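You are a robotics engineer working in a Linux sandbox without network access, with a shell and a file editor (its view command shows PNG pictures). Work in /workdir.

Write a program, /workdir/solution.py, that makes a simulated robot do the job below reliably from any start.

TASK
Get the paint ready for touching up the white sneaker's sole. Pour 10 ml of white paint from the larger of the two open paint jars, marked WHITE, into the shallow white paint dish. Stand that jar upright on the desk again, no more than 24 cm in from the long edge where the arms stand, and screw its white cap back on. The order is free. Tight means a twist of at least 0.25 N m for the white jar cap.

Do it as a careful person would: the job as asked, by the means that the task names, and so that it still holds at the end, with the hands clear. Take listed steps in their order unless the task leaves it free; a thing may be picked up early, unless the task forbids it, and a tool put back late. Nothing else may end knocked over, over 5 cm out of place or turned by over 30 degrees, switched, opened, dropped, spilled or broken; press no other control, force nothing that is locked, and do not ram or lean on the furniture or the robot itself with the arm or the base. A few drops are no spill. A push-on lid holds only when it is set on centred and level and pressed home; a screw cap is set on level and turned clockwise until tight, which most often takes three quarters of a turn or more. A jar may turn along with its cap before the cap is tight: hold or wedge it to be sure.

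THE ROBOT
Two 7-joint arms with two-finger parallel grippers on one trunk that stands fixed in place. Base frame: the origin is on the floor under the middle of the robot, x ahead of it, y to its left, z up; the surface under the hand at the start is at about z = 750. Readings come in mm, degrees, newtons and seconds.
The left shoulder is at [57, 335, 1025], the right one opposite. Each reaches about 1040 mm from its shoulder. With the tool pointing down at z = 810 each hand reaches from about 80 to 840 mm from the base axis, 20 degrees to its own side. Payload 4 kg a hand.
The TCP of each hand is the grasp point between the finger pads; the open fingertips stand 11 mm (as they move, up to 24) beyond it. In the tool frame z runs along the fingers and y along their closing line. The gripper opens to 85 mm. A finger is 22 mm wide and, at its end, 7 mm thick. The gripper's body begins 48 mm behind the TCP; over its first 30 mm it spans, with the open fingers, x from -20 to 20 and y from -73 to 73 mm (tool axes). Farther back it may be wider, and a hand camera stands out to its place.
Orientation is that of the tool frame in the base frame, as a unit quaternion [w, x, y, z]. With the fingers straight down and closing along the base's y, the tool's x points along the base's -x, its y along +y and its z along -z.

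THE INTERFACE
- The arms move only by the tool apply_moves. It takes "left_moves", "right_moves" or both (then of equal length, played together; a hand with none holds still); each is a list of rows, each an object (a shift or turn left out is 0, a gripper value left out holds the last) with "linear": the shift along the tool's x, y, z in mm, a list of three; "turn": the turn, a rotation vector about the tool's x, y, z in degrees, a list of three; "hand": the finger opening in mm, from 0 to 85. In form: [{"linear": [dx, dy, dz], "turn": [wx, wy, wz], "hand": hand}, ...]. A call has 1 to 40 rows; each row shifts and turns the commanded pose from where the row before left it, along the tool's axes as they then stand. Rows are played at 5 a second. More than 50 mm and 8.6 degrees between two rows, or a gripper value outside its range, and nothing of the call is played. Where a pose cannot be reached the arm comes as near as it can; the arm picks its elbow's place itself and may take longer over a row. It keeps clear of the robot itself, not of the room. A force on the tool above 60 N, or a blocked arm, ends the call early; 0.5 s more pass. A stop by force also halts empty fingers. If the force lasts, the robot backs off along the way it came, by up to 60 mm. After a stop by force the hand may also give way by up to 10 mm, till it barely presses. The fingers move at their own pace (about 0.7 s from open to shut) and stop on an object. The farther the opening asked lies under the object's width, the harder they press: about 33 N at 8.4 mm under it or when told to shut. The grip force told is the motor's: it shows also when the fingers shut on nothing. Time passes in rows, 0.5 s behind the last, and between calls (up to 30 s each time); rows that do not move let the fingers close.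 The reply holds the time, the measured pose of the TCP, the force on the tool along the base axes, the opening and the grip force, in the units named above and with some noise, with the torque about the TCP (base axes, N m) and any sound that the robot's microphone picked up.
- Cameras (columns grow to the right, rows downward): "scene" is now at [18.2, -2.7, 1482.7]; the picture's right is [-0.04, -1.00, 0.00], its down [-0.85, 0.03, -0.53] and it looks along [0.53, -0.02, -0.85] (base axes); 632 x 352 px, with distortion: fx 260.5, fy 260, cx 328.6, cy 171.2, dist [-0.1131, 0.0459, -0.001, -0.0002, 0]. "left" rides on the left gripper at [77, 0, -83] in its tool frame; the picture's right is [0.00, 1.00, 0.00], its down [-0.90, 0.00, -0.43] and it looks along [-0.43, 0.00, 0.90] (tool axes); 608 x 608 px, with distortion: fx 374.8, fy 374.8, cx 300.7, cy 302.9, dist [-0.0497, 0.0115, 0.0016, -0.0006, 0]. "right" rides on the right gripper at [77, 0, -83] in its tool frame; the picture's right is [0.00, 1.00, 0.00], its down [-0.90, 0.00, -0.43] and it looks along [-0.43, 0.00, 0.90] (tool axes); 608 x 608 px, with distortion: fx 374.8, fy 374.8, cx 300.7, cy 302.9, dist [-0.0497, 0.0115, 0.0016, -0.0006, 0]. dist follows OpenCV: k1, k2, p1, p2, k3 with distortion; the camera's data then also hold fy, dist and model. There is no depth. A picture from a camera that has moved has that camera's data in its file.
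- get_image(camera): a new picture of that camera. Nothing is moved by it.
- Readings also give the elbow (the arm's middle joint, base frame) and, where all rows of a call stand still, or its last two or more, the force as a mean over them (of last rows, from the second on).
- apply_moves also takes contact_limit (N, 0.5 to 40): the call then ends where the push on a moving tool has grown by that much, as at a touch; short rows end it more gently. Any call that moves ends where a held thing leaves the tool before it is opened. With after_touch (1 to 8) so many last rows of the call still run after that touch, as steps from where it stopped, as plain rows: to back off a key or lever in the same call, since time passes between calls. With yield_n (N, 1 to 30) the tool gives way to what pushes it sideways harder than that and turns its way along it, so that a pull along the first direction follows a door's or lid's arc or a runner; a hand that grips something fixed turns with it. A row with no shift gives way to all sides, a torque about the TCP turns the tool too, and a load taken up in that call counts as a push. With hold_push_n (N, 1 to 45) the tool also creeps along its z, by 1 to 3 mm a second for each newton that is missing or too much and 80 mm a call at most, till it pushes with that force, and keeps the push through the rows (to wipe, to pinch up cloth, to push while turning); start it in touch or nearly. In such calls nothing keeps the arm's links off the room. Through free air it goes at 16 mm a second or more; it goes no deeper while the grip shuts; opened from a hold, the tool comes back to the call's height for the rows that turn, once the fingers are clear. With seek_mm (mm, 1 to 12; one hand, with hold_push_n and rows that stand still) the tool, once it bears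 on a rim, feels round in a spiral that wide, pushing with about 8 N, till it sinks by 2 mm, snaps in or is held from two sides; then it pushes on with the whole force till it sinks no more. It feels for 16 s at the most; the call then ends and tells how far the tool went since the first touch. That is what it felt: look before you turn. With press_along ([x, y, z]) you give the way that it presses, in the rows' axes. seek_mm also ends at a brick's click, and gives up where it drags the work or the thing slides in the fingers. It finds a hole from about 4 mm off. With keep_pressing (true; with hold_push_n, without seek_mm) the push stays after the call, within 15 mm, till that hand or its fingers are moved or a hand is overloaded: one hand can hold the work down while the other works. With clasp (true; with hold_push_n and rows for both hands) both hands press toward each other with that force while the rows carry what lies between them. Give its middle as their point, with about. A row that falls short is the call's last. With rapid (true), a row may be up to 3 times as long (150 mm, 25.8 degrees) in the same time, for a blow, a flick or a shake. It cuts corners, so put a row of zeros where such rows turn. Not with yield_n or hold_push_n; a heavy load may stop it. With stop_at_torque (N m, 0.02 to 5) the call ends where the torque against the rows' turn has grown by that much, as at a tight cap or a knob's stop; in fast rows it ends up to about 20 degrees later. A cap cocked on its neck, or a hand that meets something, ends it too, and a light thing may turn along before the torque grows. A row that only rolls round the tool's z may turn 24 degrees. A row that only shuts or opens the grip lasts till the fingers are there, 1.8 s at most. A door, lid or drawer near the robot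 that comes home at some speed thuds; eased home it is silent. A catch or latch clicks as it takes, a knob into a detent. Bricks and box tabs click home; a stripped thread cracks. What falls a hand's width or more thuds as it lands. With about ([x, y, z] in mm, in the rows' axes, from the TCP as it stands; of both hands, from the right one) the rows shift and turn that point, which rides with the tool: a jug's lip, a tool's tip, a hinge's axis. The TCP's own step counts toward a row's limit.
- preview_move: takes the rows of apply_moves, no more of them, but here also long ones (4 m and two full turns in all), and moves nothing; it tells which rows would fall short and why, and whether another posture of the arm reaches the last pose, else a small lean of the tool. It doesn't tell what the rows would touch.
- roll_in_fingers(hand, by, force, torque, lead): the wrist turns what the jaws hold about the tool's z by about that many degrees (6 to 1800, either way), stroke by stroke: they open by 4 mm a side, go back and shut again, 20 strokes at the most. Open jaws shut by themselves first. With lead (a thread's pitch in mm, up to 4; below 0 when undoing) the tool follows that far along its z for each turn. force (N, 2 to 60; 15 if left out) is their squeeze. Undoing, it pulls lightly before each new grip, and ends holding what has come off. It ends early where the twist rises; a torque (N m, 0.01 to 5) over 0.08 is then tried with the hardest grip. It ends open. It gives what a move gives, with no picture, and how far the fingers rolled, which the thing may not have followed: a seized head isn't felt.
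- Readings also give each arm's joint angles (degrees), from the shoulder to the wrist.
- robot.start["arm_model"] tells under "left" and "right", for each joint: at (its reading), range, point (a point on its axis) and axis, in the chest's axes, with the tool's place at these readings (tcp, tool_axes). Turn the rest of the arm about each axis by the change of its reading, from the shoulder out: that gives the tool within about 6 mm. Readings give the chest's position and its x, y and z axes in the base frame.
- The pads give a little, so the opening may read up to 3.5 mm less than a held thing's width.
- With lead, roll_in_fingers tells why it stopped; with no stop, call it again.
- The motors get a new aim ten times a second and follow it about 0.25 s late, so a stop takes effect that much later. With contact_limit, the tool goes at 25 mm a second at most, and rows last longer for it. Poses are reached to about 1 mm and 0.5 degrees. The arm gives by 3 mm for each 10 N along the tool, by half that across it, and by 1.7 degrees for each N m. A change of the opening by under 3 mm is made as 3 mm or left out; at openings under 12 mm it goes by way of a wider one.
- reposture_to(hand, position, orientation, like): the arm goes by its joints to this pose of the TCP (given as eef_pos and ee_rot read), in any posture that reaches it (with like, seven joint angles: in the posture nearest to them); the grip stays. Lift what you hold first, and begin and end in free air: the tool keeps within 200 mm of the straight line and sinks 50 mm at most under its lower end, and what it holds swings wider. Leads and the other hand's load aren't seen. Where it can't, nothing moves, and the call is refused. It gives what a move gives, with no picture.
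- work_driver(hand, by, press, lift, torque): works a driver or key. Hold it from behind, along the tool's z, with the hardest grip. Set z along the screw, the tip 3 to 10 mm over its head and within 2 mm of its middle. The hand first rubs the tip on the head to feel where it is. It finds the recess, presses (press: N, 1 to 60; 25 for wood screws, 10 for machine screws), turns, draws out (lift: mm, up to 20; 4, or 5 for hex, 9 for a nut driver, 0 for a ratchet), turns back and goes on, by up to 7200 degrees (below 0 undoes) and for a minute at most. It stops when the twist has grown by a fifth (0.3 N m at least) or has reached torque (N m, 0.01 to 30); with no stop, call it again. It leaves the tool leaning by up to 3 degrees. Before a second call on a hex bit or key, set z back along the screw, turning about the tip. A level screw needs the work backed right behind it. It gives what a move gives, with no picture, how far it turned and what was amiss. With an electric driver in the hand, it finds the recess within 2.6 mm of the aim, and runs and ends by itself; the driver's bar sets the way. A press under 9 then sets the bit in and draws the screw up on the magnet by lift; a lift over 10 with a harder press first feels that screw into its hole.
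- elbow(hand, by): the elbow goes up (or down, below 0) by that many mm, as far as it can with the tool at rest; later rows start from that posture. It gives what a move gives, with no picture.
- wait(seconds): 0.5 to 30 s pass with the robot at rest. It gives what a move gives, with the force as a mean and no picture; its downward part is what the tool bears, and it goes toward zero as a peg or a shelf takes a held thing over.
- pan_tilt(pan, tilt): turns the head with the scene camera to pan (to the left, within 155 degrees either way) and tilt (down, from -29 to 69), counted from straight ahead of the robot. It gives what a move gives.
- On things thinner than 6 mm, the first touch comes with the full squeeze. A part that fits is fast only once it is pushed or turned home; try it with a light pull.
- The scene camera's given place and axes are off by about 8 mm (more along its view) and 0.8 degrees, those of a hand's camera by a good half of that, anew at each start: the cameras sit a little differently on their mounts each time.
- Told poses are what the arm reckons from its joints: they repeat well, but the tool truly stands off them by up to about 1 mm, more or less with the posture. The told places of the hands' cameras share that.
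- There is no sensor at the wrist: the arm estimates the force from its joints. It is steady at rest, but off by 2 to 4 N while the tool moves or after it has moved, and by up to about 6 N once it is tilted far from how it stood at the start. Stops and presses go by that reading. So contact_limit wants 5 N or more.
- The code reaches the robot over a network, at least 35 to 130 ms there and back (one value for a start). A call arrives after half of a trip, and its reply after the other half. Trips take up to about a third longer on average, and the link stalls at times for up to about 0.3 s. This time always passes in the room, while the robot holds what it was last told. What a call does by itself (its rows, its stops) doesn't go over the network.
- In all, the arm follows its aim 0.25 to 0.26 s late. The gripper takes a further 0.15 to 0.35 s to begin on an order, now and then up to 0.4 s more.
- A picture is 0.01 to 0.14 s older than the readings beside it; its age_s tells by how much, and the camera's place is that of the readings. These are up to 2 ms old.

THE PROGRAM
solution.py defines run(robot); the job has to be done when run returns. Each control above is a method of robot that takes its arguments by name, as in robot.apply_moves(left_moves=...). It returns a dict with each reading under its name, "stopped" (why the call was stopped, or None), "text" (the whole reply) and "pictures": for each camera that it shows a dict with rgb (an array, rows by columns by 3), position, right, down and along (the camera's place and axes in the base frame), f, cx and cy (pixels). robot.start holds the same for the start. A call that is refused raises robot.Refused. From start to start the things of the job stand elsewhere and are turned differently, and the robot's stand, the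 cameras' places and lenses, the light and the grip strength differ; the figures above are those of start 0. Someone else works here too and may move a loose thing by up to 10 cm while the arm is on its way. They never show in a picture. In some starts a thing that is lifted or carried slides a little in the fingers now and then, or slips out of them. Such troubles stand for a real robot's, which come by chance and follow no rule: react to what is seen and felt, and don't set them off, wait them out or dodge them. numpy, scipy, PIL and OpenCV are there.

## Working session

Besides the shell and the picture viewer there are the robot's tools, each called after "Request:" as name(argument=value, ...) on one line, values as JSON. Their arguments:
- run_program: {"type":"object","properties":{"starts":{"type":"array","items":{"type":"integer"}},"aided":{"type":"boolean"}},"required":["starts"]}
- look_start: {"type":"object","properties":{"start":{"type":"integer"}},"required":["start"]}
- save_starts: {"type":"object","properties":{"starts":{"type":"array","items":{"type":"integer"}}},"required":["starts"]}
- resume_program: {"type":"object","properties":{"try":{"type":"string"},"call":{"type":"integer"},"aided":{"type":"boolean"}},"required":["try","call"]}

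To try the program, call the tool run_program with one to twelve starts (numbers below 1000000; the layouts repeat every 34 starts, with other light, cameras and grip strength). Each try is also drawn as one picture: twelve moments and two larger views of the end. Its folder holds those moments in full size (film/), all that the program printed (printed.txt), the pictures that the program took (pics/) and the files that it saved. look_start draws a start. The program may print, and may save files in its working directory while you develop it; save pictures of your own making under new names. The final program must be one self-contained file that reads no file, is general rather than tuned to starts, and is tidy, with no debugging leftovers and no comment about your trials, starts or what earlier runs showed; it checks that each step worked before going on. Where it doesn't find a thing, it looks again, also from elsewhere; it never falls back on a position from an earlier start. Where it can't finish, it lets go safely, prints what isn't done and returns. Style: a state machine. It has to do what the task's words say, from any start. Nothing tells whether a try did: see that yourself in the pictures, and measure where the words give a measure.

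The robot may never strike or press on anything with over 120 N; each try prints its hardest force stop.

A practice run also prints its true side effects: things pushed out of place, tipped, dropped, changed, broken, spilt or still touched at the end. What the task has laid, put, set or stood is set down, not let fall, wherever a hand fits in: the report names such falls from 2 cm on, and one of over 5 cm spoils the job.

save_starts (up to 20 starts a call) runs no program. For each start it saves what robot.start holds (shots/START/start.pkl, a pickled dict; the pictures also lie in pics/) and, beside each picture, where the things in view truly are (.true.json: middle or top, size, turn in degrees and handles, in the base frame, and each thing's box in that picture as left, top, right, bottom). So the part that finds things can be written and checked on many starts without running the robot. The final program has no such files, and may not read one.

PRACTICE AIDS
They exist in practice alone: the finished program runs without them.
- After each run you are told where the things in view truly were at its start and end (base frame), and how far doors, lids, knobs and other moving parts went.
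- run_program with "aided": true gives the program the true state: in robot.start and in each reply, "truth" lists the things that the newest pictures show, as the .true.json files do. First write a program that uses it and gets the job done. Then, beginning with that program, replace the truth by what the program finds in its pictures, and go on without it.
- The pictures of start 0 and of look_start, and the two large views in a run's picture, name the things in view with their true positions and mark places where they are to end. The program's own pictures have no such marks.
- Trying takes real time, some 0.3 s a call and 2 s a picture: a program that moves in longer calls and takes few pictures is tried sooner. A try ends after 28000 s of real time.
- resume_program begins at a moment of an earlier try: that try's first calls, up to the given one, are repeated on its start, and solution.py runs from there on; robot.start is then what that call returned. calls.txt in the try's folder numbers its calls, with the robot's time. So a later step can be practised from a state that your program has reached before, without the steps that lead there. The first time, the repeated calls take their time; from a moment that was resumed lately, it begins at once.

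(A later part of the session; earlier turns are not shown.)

View /workdir/v/scenes0.png

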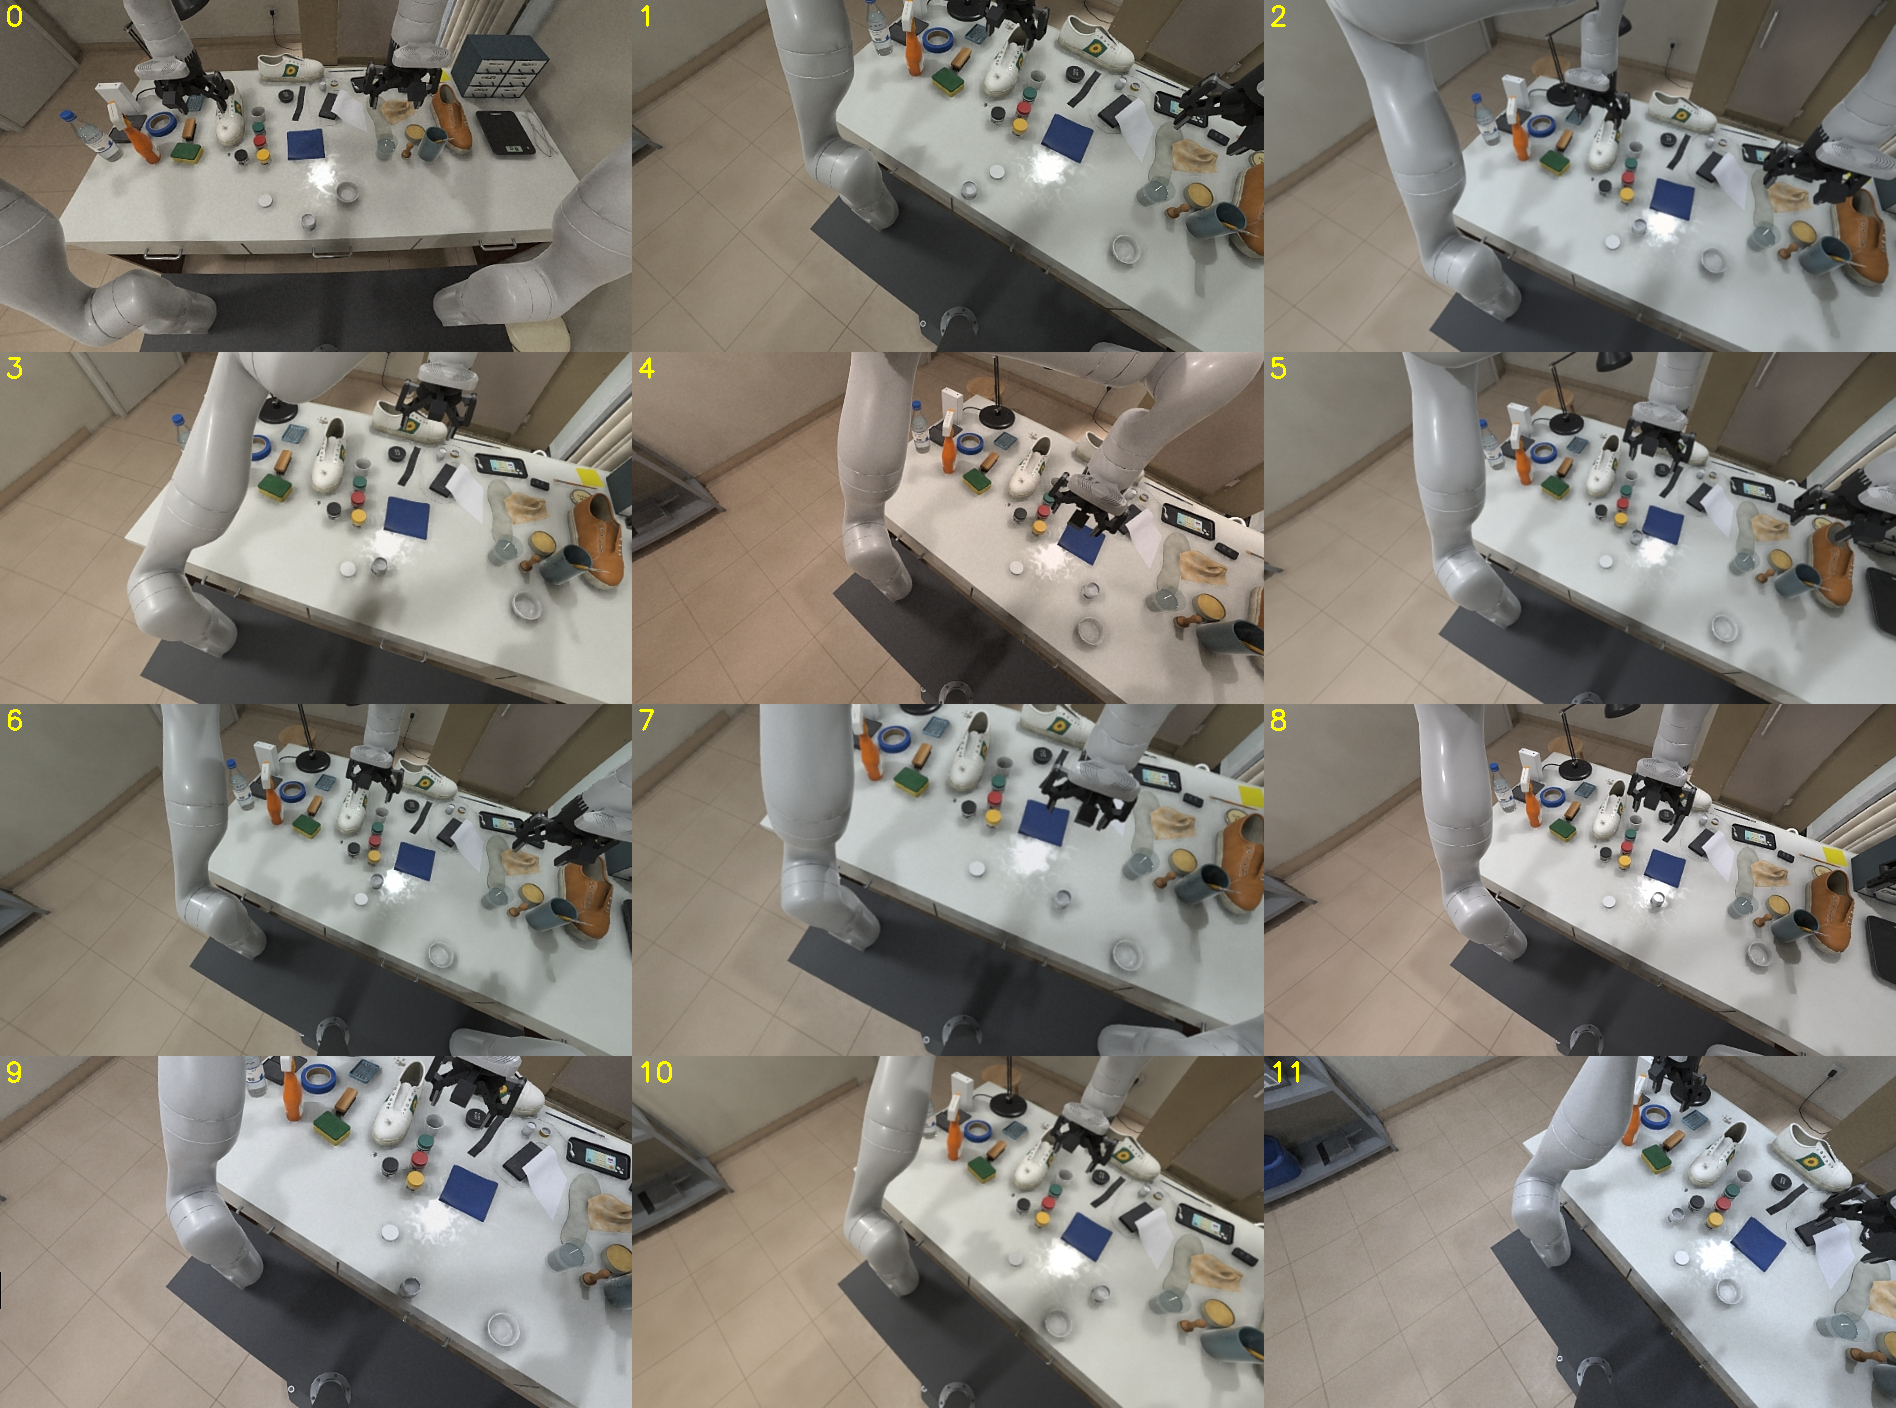

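View /workdir/v/scenes12.png

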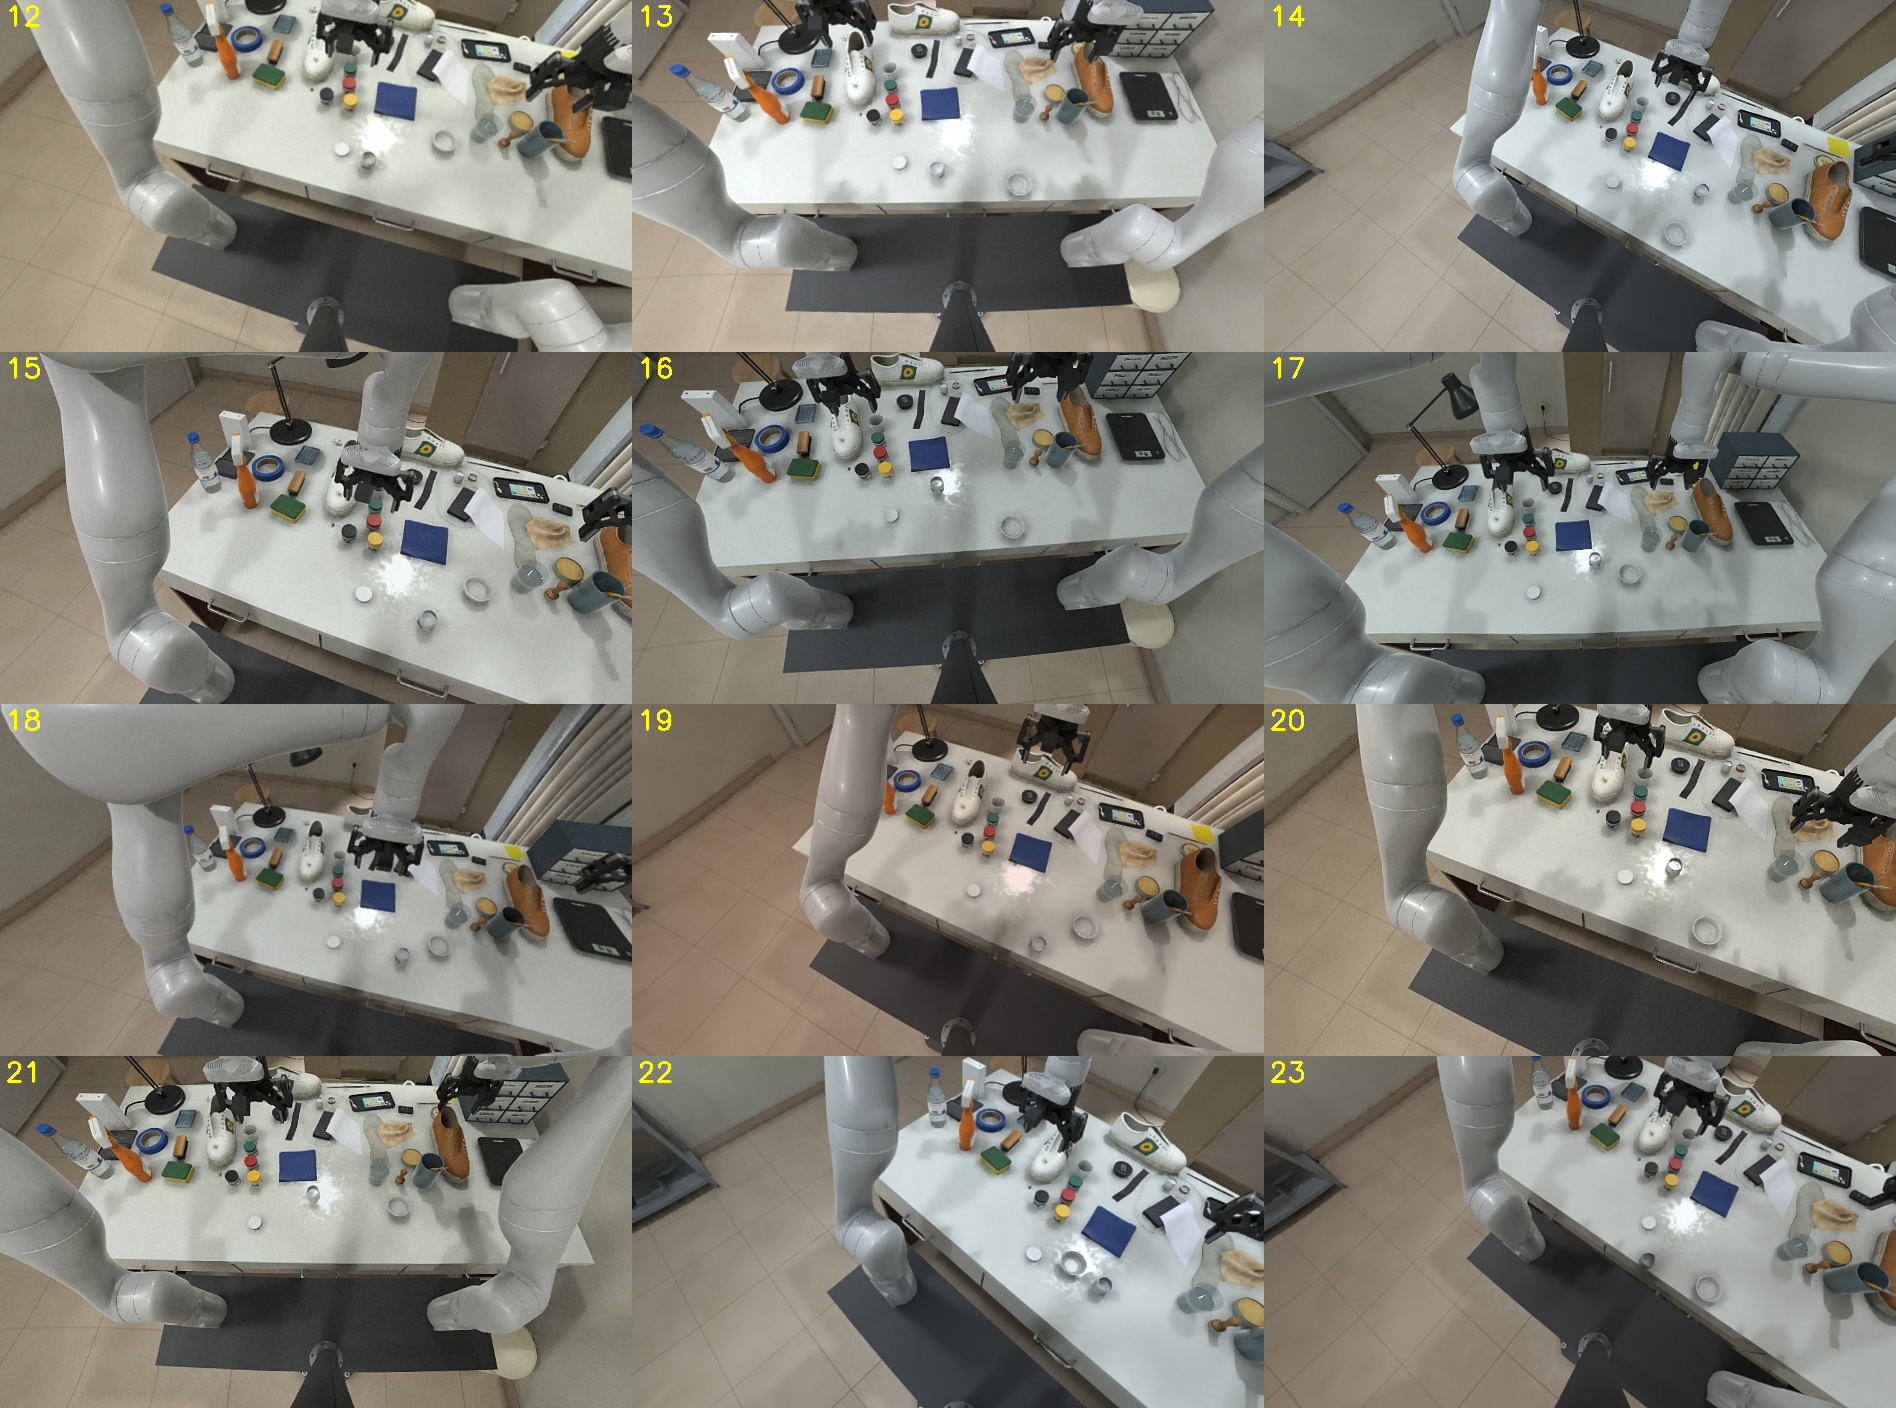

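```bash
cd /workdir && mkdir -p dev && cat > dev/lib0.py <<'E'
import numpy as np, cv2, pickle, json
from scipy.spatial.transform import Rotation as Rot

def rot_of(q):
    return Rot.from_quat([q[1], q[2], q[3], q[0]]).as_matrix()
def quat_of(R):
    x, y, z, w = Rot.from_matrix(R).as_quat()
    return [float(w), float(x), float(y), float(z)]
def tool_rot(heading, pitch):
    """fingers point along heading (deg from +x), pitch deg below the horizon; camera on top/front."""
    h, p = np.radians(heading), np.radians(pitch)
    f = np.array([np.cos(h), np.sin(h), 0.0]); up = np.array([0, 0, 1.0])
    z = f*np.cos(p) - up*np.sin(p)
    x = f*np.sin(p) + up*np.cos(p)
    return np.column_stack([x, np.cross(z, x), z])
class Rig:
    def __init__(s, robot):
        s.robot = robot; s.last = robot.start; s.n = 0
    def pose(s, h):
        return np.array(s.last[h+'_eef_pos'], float), rot_of(s.last[h+'_ee_rot'])
    def rows(s, p0, R0, p1, R1, step=40, turn=8, hand=None):
        w = Rot.from_matrix(R0.T@R1).as_rotvec()
        n = int(max(1, np.ceil(np.linalg.norm(p1-p0)/step), np.ceil(np.degrees(np.linalg.norm(w))/turn)))
        out = []; R = R0
        for i in range(n):
            r = {'linear': (R.T@(p1-p0)/n).tolist(), 'turn': np.degrees(w/n).tolist()}
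            if hand is not None: r['hand'] = hand
            out.append(r); R = R@Rot.from_rotvec(w/n).as_matrix()
        return out
    def go(s, h, p, R=None, step=40, turn=8, hand=None, **kw):
        p0, R0 = s.pose(h); R = R0 if R is None else R
        rows = s.rows(p0, R0, np.array(p, float), R, step, turn, hand)
        for i in range(0, len(rows), 40):
            s.last = s.robot.apply_moves(**{h+'_moves': rows[i:i+40]}, **kw)
            if s.last['stopped']: break
        p1, R1 = s.pose(h)
        print('go', h, np.round(p,1), 'err', np.round(p1-p,1), round(np.degrees(Rot.from_matrix(R1.T@R).magnitude()),2), 't', s.last['time'], s.last['stopped'], 'J', s.last[h+'_joint angles'], 'F', s.last[h+'_ft_force'], list(s.last.get('pictures',{})))
        return s.last
    def grip(s, h, w):
        s.last = s.robot.apply_moves(**{h+'_moves': [{'hand': w}]})
        print('grip', h, s.last[h+'_gripper_width'], s.last[h+'_grasp_force'], s.last['time'])
    def pic(s, cam, tag=''):
        r = s.robot.get_image(camera=cam)
        p = r['pictures'][cam]
        s.n += 1
        pickle.dump({'pic': p, 'truth': r.get('truth'), 'read': {k: v for k, v in r.items() if k not in ('pictures',)}, 'last': {k: v for k, v in s.last.items() if k not in ('pictures',)}}, open(f'p{s.n:03d}_{cam}_{tag}.pkl', 'wb'))
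        return r
def thing(r, name):
    t = r['truth']
    if isinstance(t, dict): t = t.get('things', t)
    for a in t:
        if a['name'] == name: return a
E
cat > dev/e1.py <<'E'
def run(robot):
    g = Rig(robot)
    print(robot.start['truth'])
    J = np.array(thing(robot.start, 'white paint jar')['centre']); D = np.array(thing(robot.start, 'white paint dish')['centre']); C = np.array(thing(robot.start, 'white jar cap')['centre'])
    down = tool_rot(180, 90)
    def look(h, target, dist, pitch, heading, tag):
        R = tool_rot(heading, pitch)
        along = R@np.array([-0.43, 0, 0.903])
        cam = target - along*dist
        g.go(h, cam - R@np.array([77, 0, -83.]), R)
        return g.pic(h, tag)
    r = look('right', D, 220, 90, 180, 'dish')
    print(g.last['text']); print(r.keys()); print(r['text']); print(r['truth'])
    g.go('right', [D[0], D[1], 815], down); g.pic('right', 'dish2')
    g.go('right', [J[0], J[1], 830], down); g.pic('right', 'jar')
    g.go('right', [J[0]+40, J[1], 830], down); g.pic('right', 'jar')
    g.go('right', [J[0]+77, J[1], 800], down); g.pic('right', 'jar')
    g.go('right', [J[0]+77, J[1], 900], down)
    g.go('right', [400, -200, 1000], down)
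    g.go('left', [C[0], C[1], 800], down); g.pic('left', 'cap')
    g.go('left', [C[0], C[1], 1000], down)
    g.go('right', [480, -600, 1050], down); g.pic('right', 'scale')
    g.pic('scene')
E
cat dev/lib0.py dev/e1.py > solution.py
```

```text
(no output)
```

Request:
run_program(starts=[0], aided=true)

```text
start 0: the program ran to its end; ended at 18 s after 18 calls; force stops 0; side effects: none; picture: runs/004_start0/film.png
truly, at the start (base frame, mm): white paint jar middle [301.0, 43.0, 771.0], turned -163.0 degrees; white paint dish middle [396.0, -76.0, 764.0], turned -131.0 degrees; bare desk edge top [380.0, -25.0, 750.0], turned 180.0 degrees; black jar cap middle [536.0, 272.0, 789.0], turned -90.0 degrees; yellow jar cap middle [534.0, 196.0, 789.0], turned -90.0 degrees; black paint jar middle [536.0, 272.0, 771.0], turned -90.0 degrees; red jar cap middle [597.0, 216.0, 789.0], turned -90.0 degrees; yellow paint jar middle [534.0, 196.0, 771.0], turned -90.0 degrees; red paint jar middle [597.0, 216.0, 771.0], turned -90.0 degrees; white jar cap middle [380.0, 180.0, 756.0], turned 180.0 degrees; green jar cap middle [660.0, 228.0, 789.0], turned -90.0 degrees; rinsing cup middle [546.0, -213.0, 793.0], turned 180.0 degrees; yellow paint brush middle [534.0, -369.0, 837.0], turned -178.0 degrees; red paint brush middle [534.0, -382.0, 838.0], turned 179.0 degrees; green paint jar middle [660.0, 228.0, 771.0], turned -90.0 degrees; wax dauber middle [542.0, -292.0, 785.0], turned 180.0 degrees
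truly, at the end (base frame, mm): white paint jar middle [301.0, 43.0, 771.0], turned -163.0 degrees; white paint dish middle [396.0, -76.0, 764.0], turned -131.0 degrees; bare desk edge top [380.0, -25.0, 750.0], turned 180.0 degrees; white jar cap middle [380.0, 180.0, 756.0], turned 180.0 degrees; yellow jar cap middle [534.0, 196.0, 789.0], turned -90.0 degrees; black jar cap middle [536.0, 272.0, 789.0], turned -90.0 degrees; yellow paint jar middle [534.0, 196.0, 771.0], turned -90.0 degrees; black paint jar middle [536.0, 272.0, 771.0], turned -90.0 degrees; red paint brush middle [534.0, -382.0, 838.0], turned 179.0 degrees; yellow paint brush middle [534.0, -369.0, 837.0], turned -178.0 degrees; kitchen scale tare button middle [554.0, -755.0, 769.0], slid to -0.0 (shut 0.0, open 2.0); kitchen scale middle [640.0, -700.0, 759.0], turned -90.0 degrees; brush pot middle [555.0, -375.0, 800.0], turned 180.0 degrees; green jar cap middle [660.0, 228.0, 789.0], turned -90.0 degrees; brown sneaker middle [679.0, -485.0, 801.0], turned -176.0 degrees; folded cleaning cloth middle [605.0, 60.0, 753.0], its own corners [[667.0, 130.0, 751.0], [660.0, 130.0, 753.0], [661.0, 126.0, 754.0], [665.0, 123.0, 756.0]], 27% lying open
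truly, parts that move: middle desk drawer slides from 0 (shut) to 220 (open) mm: 0 at the start, 0 to 0 on the way, 0 at the end; kitchen scale tare button slides from 0 (shut) to 2 (open) mm: -0 at the start, -0 to -0 on the way, -0 at the end
w jar cap', 'centre': [534.0, 196.0, 789.0], 'size': [44.0, 43.0, 12.0], 'yaw': -90.0, 'tilt': 0, 'foot_top_z': [783.0, 795.0]}, {'name': 'folded cleaning cloth', 'centre': [605.0, 60.0, 753.0], 'corners': [[544.0, -10.0, 752.0], [673.0, -1.0, 751.0], [667.0, 130.0, 751.0], [537.0, 119.0, 751.0]], 'top_z': 767.0, 'own_corners': [[667.0, 130.0, 751.0], [660.0, 130.0, 753.0], [661.0, 126.0, 754.0], [665.0, 123.0, 756.0]], 'lies_open': 0.27}, {'name': 'black paint jar', 'centre': [536.0, 272.0, 771.0], 'size': [42.0, 42.0, 42.0], 'yaw': -90.0, 'tilt': 0, 'foot_top_z': [750.0, 792.0]}, {'name': 'red jar cap', 'centre': [597.0, 216.0, 789.0], 'size': [44.0, 43.0, 12.0], 'yaw': -90.0, 'tilt': 0, 'foot_top_z': [783.0, 795.0]}, {'name': 'yellow paint jar', 'centre': [534.0, 196.0, 771.0], 'size': [42.0, 42.0, 42.0], 'yaw': -90.0, 'tilt': 0, 'foot_top_z': [750.0, 792.0]}, {'name': 'red paint jar', 'centre': [597.0, 216.0, 771.0], 'size': [42.0, 42.0, 42.0], 'yaw': -90.0, 'tilt': 0, 'foot_top_z': [750.0, 792.0]}, {'name': 'yellow paint brush', 'centre': [534.0, -369.0, 837.0], 'size': [190.0, 7.0, 7.0], 'yaw': -178.0, 'tilt': 58, 'foot_top_z': [755.0, 920.0]}, {'name': 'green jar cap', 'centre': [660.0, 228.0, 789.0], 'size': [44.0, 43.0, 12.0], 'yaw': -90.0, 'tilt': 0, 'foot_top_z': [783.0, 795.0]}]
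go right [396. -76. 815.] err [ 0.3 -0.1 -0.4] 0.2 t 3.2 None J [18.8, 36.9, -26.3, 108.7, 24.4, 40.1, 120.4] F [0.3, -0.2, -0.1] []
go right [301.  43. 830.] err [0.5 0.9 0.9] 0.54 t 4.7 None J [40.0, 36.7, -25.5, 103.8, 22.0, 44.1, 102.7] F [0.2, 1.6, -0.3] []
go right [341.  43. 830.] err [-0.4 -0.6 -0.8] 0.51 t 5.6 None J [35.7, 39.4, -26.3, 98.9, 22.1, 47.1, 108.0] F [0.9, -0.5, -1.5] []
go right [378.  43. 800.] err [0.8 0.5 1.4] 0.38 t 6.7 None J [34.2, 44.2, -24.7, 95.4, 24.4, 45.7, 110.1] F [2.2, -0.3, -1.6] []
go right [378.  43. 900.] err [-0.2 -1.   0. ] 0.32 t 8.3 None J [31.9, 35.4, -27.9, 90.1, 18.6, 58.8, 114.9] F [1.6, -0.6, -1.3] []
go right [ 400 -200 1000] err [-0.9 -0.2 -0.2] 0.38 t 10.3 None J [-5.1, 12.9, -31.5, 103.0, 7.2, 66.2, 151.1] F [3.1, 0.9, -0.8] []
go left [380. 180. 800.] err [-1.2 -0.2 -0.4] 0.16 t 12.6 None J [-3.8, 37.4, -40.6, 122.0, 42.6, 35.7, 112.9] F [-0.5, 0.7, -1.0] []
go left [ 380.  180. 1000.] err [1.1 0.7 0.4] 0.26 t 14.5 None J [-23.5, 18.7, -62.3, 103.9, 17.9, 68.0, 135.8] F [0.0, 0.2, -1.2] []
go right [ 480 -600 1050] err [2. 1. 0.] 0.2 t 18.2 None J [-66.9, 50.7, -87.0, 69.3, 51.9, 100.8, 175.1] F [3.1, 0.7, -0.7] []
```

```bash
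cd /workdir && ls -R runs/004_start0 | head -70; grep -v "^\[{" runs/004_start0/printed.txt | cut -c1-400 | head -60; cat runs/004_start0/calls.txt | cut -c1-200
```

```text
runs/004_start0:
calls.txt
film
film.png
p001_right_dish.pkl
p002_right_dish2.pkl
p003_right_jar.pkl
p004_right_jar.pkl
p005_right_jar.pkl
p006_left_cap.pkl
p007_right_scale.pkl
p008_scene_.pkl
pics
printed.txt
solution.py

runs/004_start0/film:
00_0s.png
01_0s.png
02_6s.png
03_6s.png
04_13s.png
05_13s.png
06_18s.png
07_18s.png
08_18s.png
09_18s.png
10_18s.png
11_18s.png

runs/004_start0/pics:
000_left.json
000_left.png
000_right.json
000_right.png
000_scene.json
000_scene.png
002_right.json
002_right.png
004_right.json
004_right.png
006_right.json
006_right.png
009_right.json
009_right.png
011_right.json
011_right.png
016_left.json
016_left.png
020_right.json
020_right.png
021_scene.json
021_scene.png
go right [378.4 -76.  879.7] err [-0.5  0.4 -0.1] 0.28 t 2.0 None J [17.1, 28.9, -30.3, 107.3, 19.0, 49.0, 123.2] F [0.9, 0.1, -0.9] []
time: 2.0
left_eef_pos: [470.0, 273.2, 1067.7]
left_ee_rot: [0.0, 0.001, 1.0, 0.0]
left_ft_force: [0.0, 0.1, 0.0]
left_ft_torque: [-0.08, -0.02, -0.01]
left_gripper_width: 85.3
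left_grasp_force: 0.1
left_joint angles: [-31.8, 23.9, -59.4, 84.4, 20.6, 83.3, 152.3]
left_elbow: [196.0, 423.9, 1412.1]
right_eef_pos: [377.9, -75.6, 879.6]
right_ee_rot: [-0.001, -0.001, 1.0, -0.002]
right_ft_force: [0.9, 0.1, -0.9]
right_ft_torque: [0.08, 0.15, 0.22]
right_gripper_width: 85.3
right_grasp_force: 0.2
right_joint angles: [17.1, 28.9, -30.3, 107.3, 19.0, 49.0, 123.2]
right_elbow: [254.1, -276.9, 1395.0]
right joints allow a turn about the tool's z of: [360.0, -100.0]
chest position: [-0.0, -0.0, 1024.9]
chest axes: [[1.0, 0.0, 0.0], [0.0, 1.0, 0.0], [0.0, 0.0, 1.0]]
head pan, tilt: [-2.1, 58.1]
dict_keys(['stopped', 'text', 'taken', 'truth', 'pictures'])
taken
go right [396. -76. 815.] err [ 0.3 -0.1 -0.4] 0.2 t 3.2 None J [18.8, 36.9, -26.3, 108.7, 24.4, 40.1, 120.4] F [0.3, -0.2, -0.1] []
go right [301.  43. 830.] err [0.5 0.9 0.9] 0.54 t 4.7 None J [40.0, 36.7, -25.5, 103.8, 22.0, 44.1, 102.7] F [0.2, 1.6, -0.3] []
go right [341.  43. 830.] err [-0.4 -0.6 -0.8] 0.51 t 5.6 None J [35.7, 39.4, -26.3, 98.9, 22.1, 47.1, 108.0] F [0.9, -0.5, -1.5] []
go right [378.  43. 800.] err [0.8 0.5 1.4] 0.38 t 6.7 None J [34.2, 44.2, -24.7, 95.4, 24.4, 45.7, 110.1] F [2.2, -0.3, -1.6] []
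go right [378.  43. 900.] err [-0.2 -1.   0. ] 0.32 t 8.3 None J [31.9, 35.4, -27.9, 90.1, 18.6, 58.8, 114.9] F [1.6, -0.6, -1.3] []
go right [ 400 -200 1000] err [-0.9 -0.2 -0.2] 0.38 t 10.3 None J [-5.1, 12.9, -31.5, 103.0, 7.2, 66.2, 151.1] F [3.1, 0.9, -0.8] []
go left [380. 180. 800.] err [-1.2 -0.2 -0.4] 0.16 t 12.6 None J [-3.8, 37.4, -40.6, 122.0, 42.6, 35.7, 112.9] F [-0.5, 0.7, -1.0] []
go left [ 380.  180. 1000.] err [1.1 0.7 0.4] 0.26 t 14.5 None J [-23.5, 18.7, -62.3, 103.9, 17.9, 68.0, 135.8] F [0.0, 0.2, -1.2] []
go right [ 480 -600 1050] err [2. 1. 0.] 0.2 t 18.2 None J [-66.9, 50.7, -87.0, 69.3, 51.9, 100.8, 175.1] F [3.1, 0.7, -0.7] []
1 2.0 s apply_moves
2 2.1 s get_image
3 3.2 s apply_moves
4 3.3 s get_image
5 4.7 s apply_moves
6 4.8 s get_image
7 5.6 s apply_moves
8 5.7 s get_image
9 6.7 s apply_moves
10 6.8 s get_image
11 8.3 s apply_moves
12 10.3 s apply_moves
13 12.6 s apply_moves
14 12.7 s get_image
15 14.5 s apply_moves
16 18.2 s apply_moves
17 18.3 s get_image
18 18.4 s get_image
```

View /workdir/runs/004_start0/film.png

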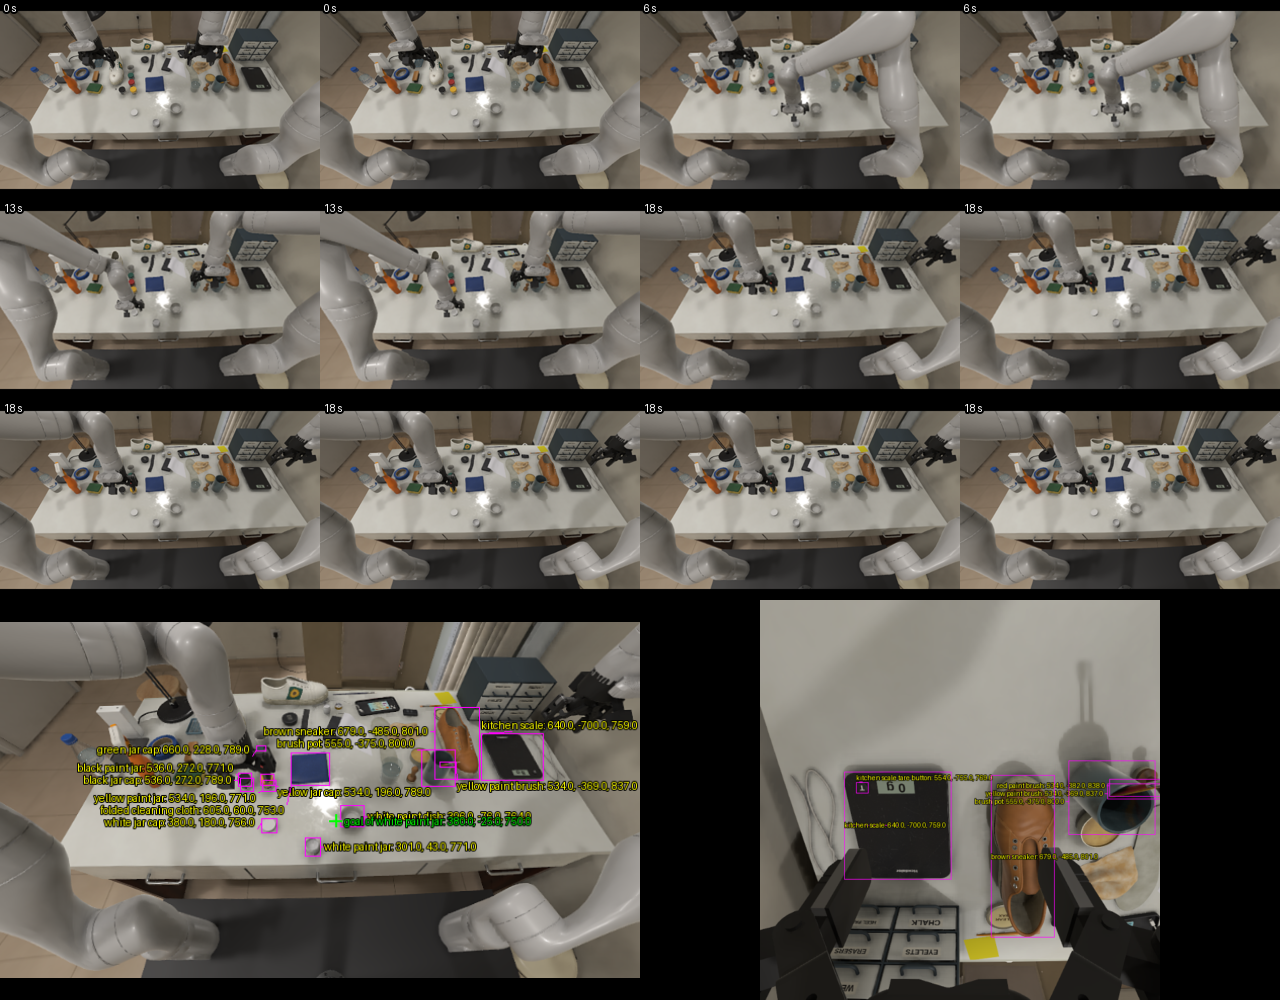

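```bash
cd /workdir && cat > mont.py <<'E'
import sys,cv2,numpy as np
out=sys.argv[1]; cols=int(sys.argv[2]); fs=sys.argv[3:]
ims=[]
for f in fs:
    im=cv2.imread(f); c=np.zeros((608,632,3),np.uint8); c[:im.shape[0],:im.shape[1]]=im[:608,:632]
    cv2.putText(c,f.split('/')[-1],(5,20),0,0.6,(0,255,255),2); ims.append(c)
while len(ims)%cols: ims.append(np.zeros_like(ims[0]))
cv2.imwrite(out,np.vstack([np.hstack(ims[i:i+cols]) for i in range(0,len(ims),cols)]))
E
P=runs/004_start0/pics; python3 mont.py v/m.png 3 $P/002_right.png $P/004_right.png $P/006_right.png $P/009_right.png $P/011_right.png $P/016_left.png
```

```text
(no output)
```

View /workdir/v/m.png

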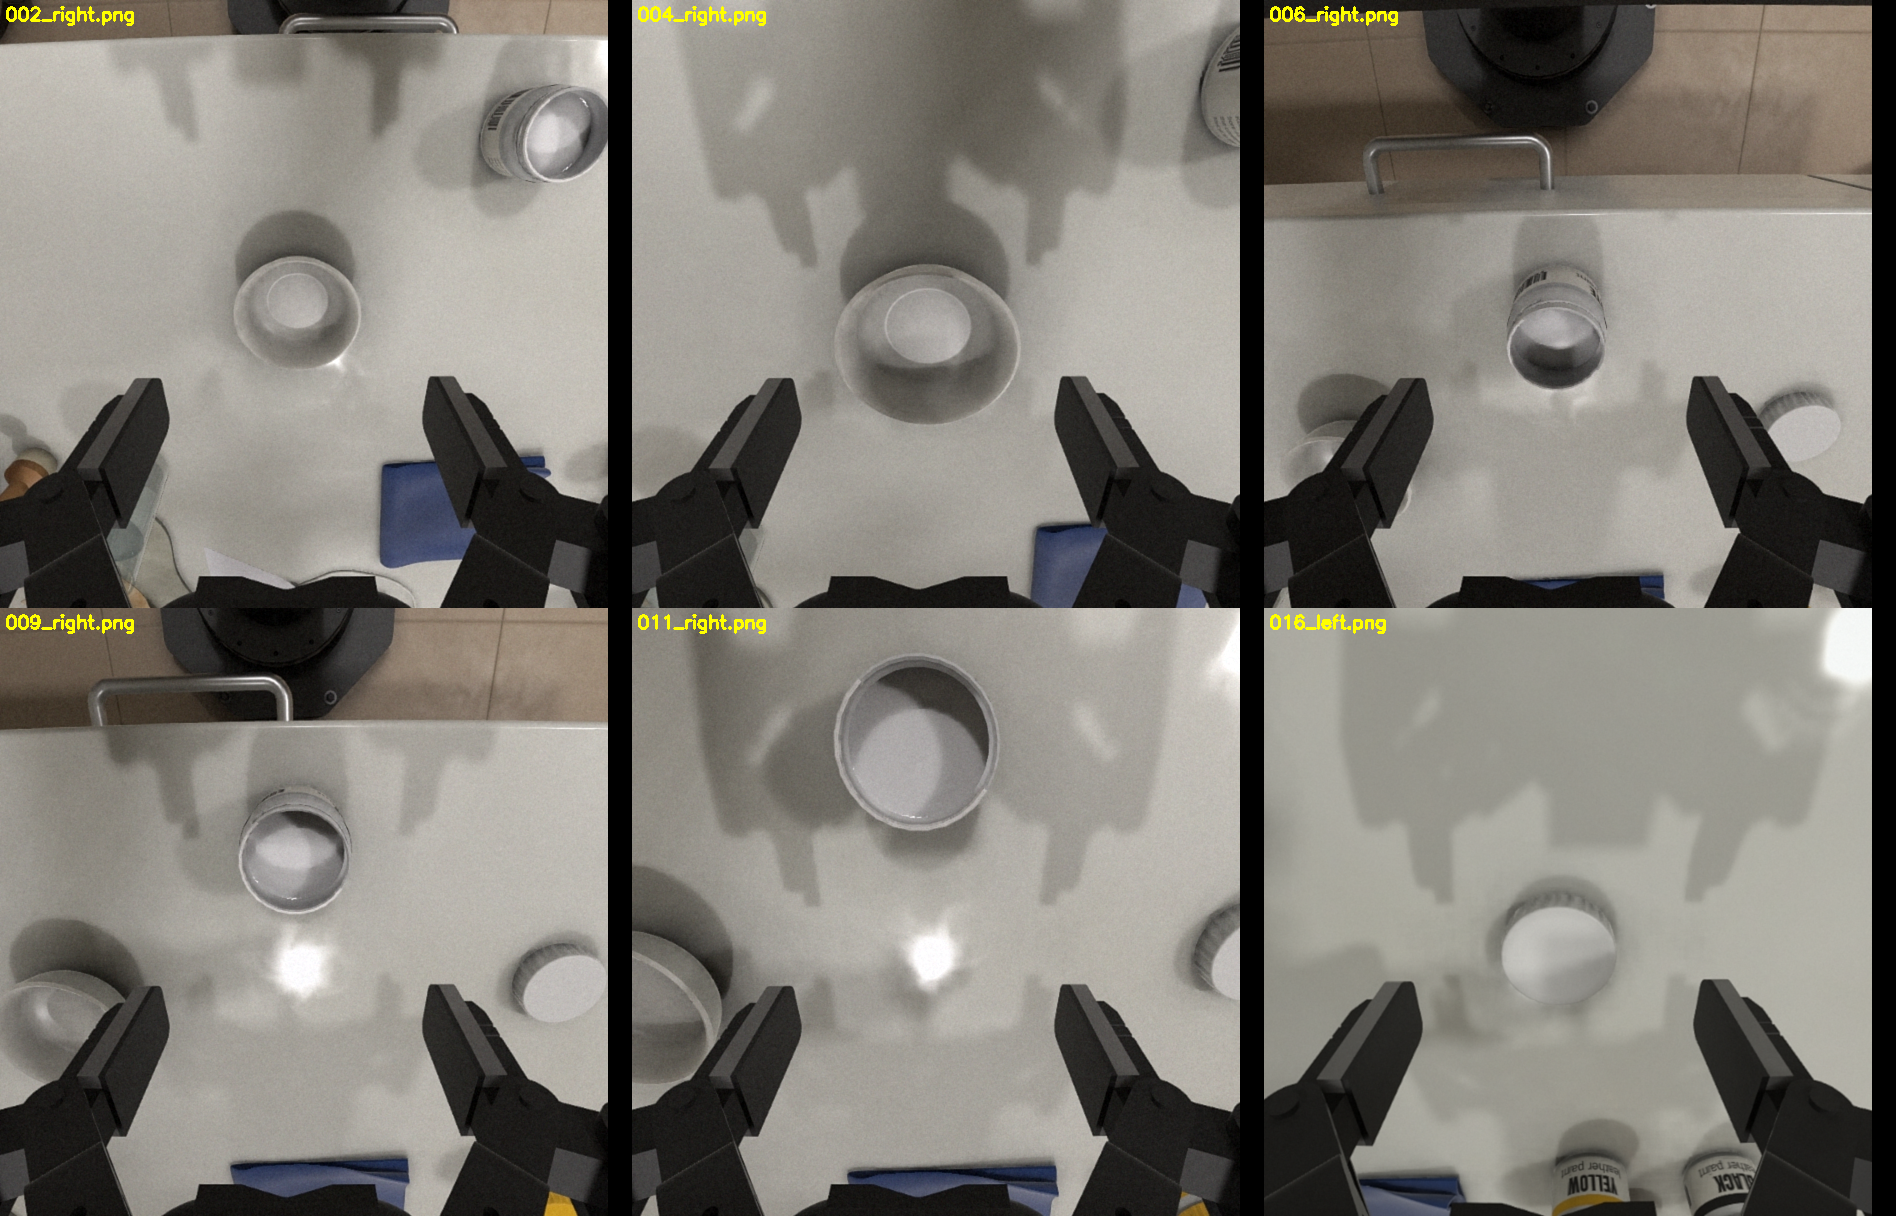

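```bash
cd /workdir && python3 -c "
import cv2,numpy as np
P='runs/004_start0/pics/'
def crop(f,cx,cy,r,S=620):
    im=cv2.imread(P+f); im=cv2.getRectSubPix(im,(2*r,2*r),(cx,cy)); return cv2.resize(im,(S,S),interpolation=cv2.INTER_CUBIC)
a=[crop('002_right.png',540,135,75),crop('006_right.png',293,328,75),crop('009_right.png',295,242,75),crop('011_right.png',285,135,95),crop('004_right.png',296,342,105),crop('016_left.png',296,342,75)]
cv2.imwrite('v/m.png',np.vstack([np.hstack(a[:3]),np.hstack(a[3:])]))
"
```

```text
(no output)
```

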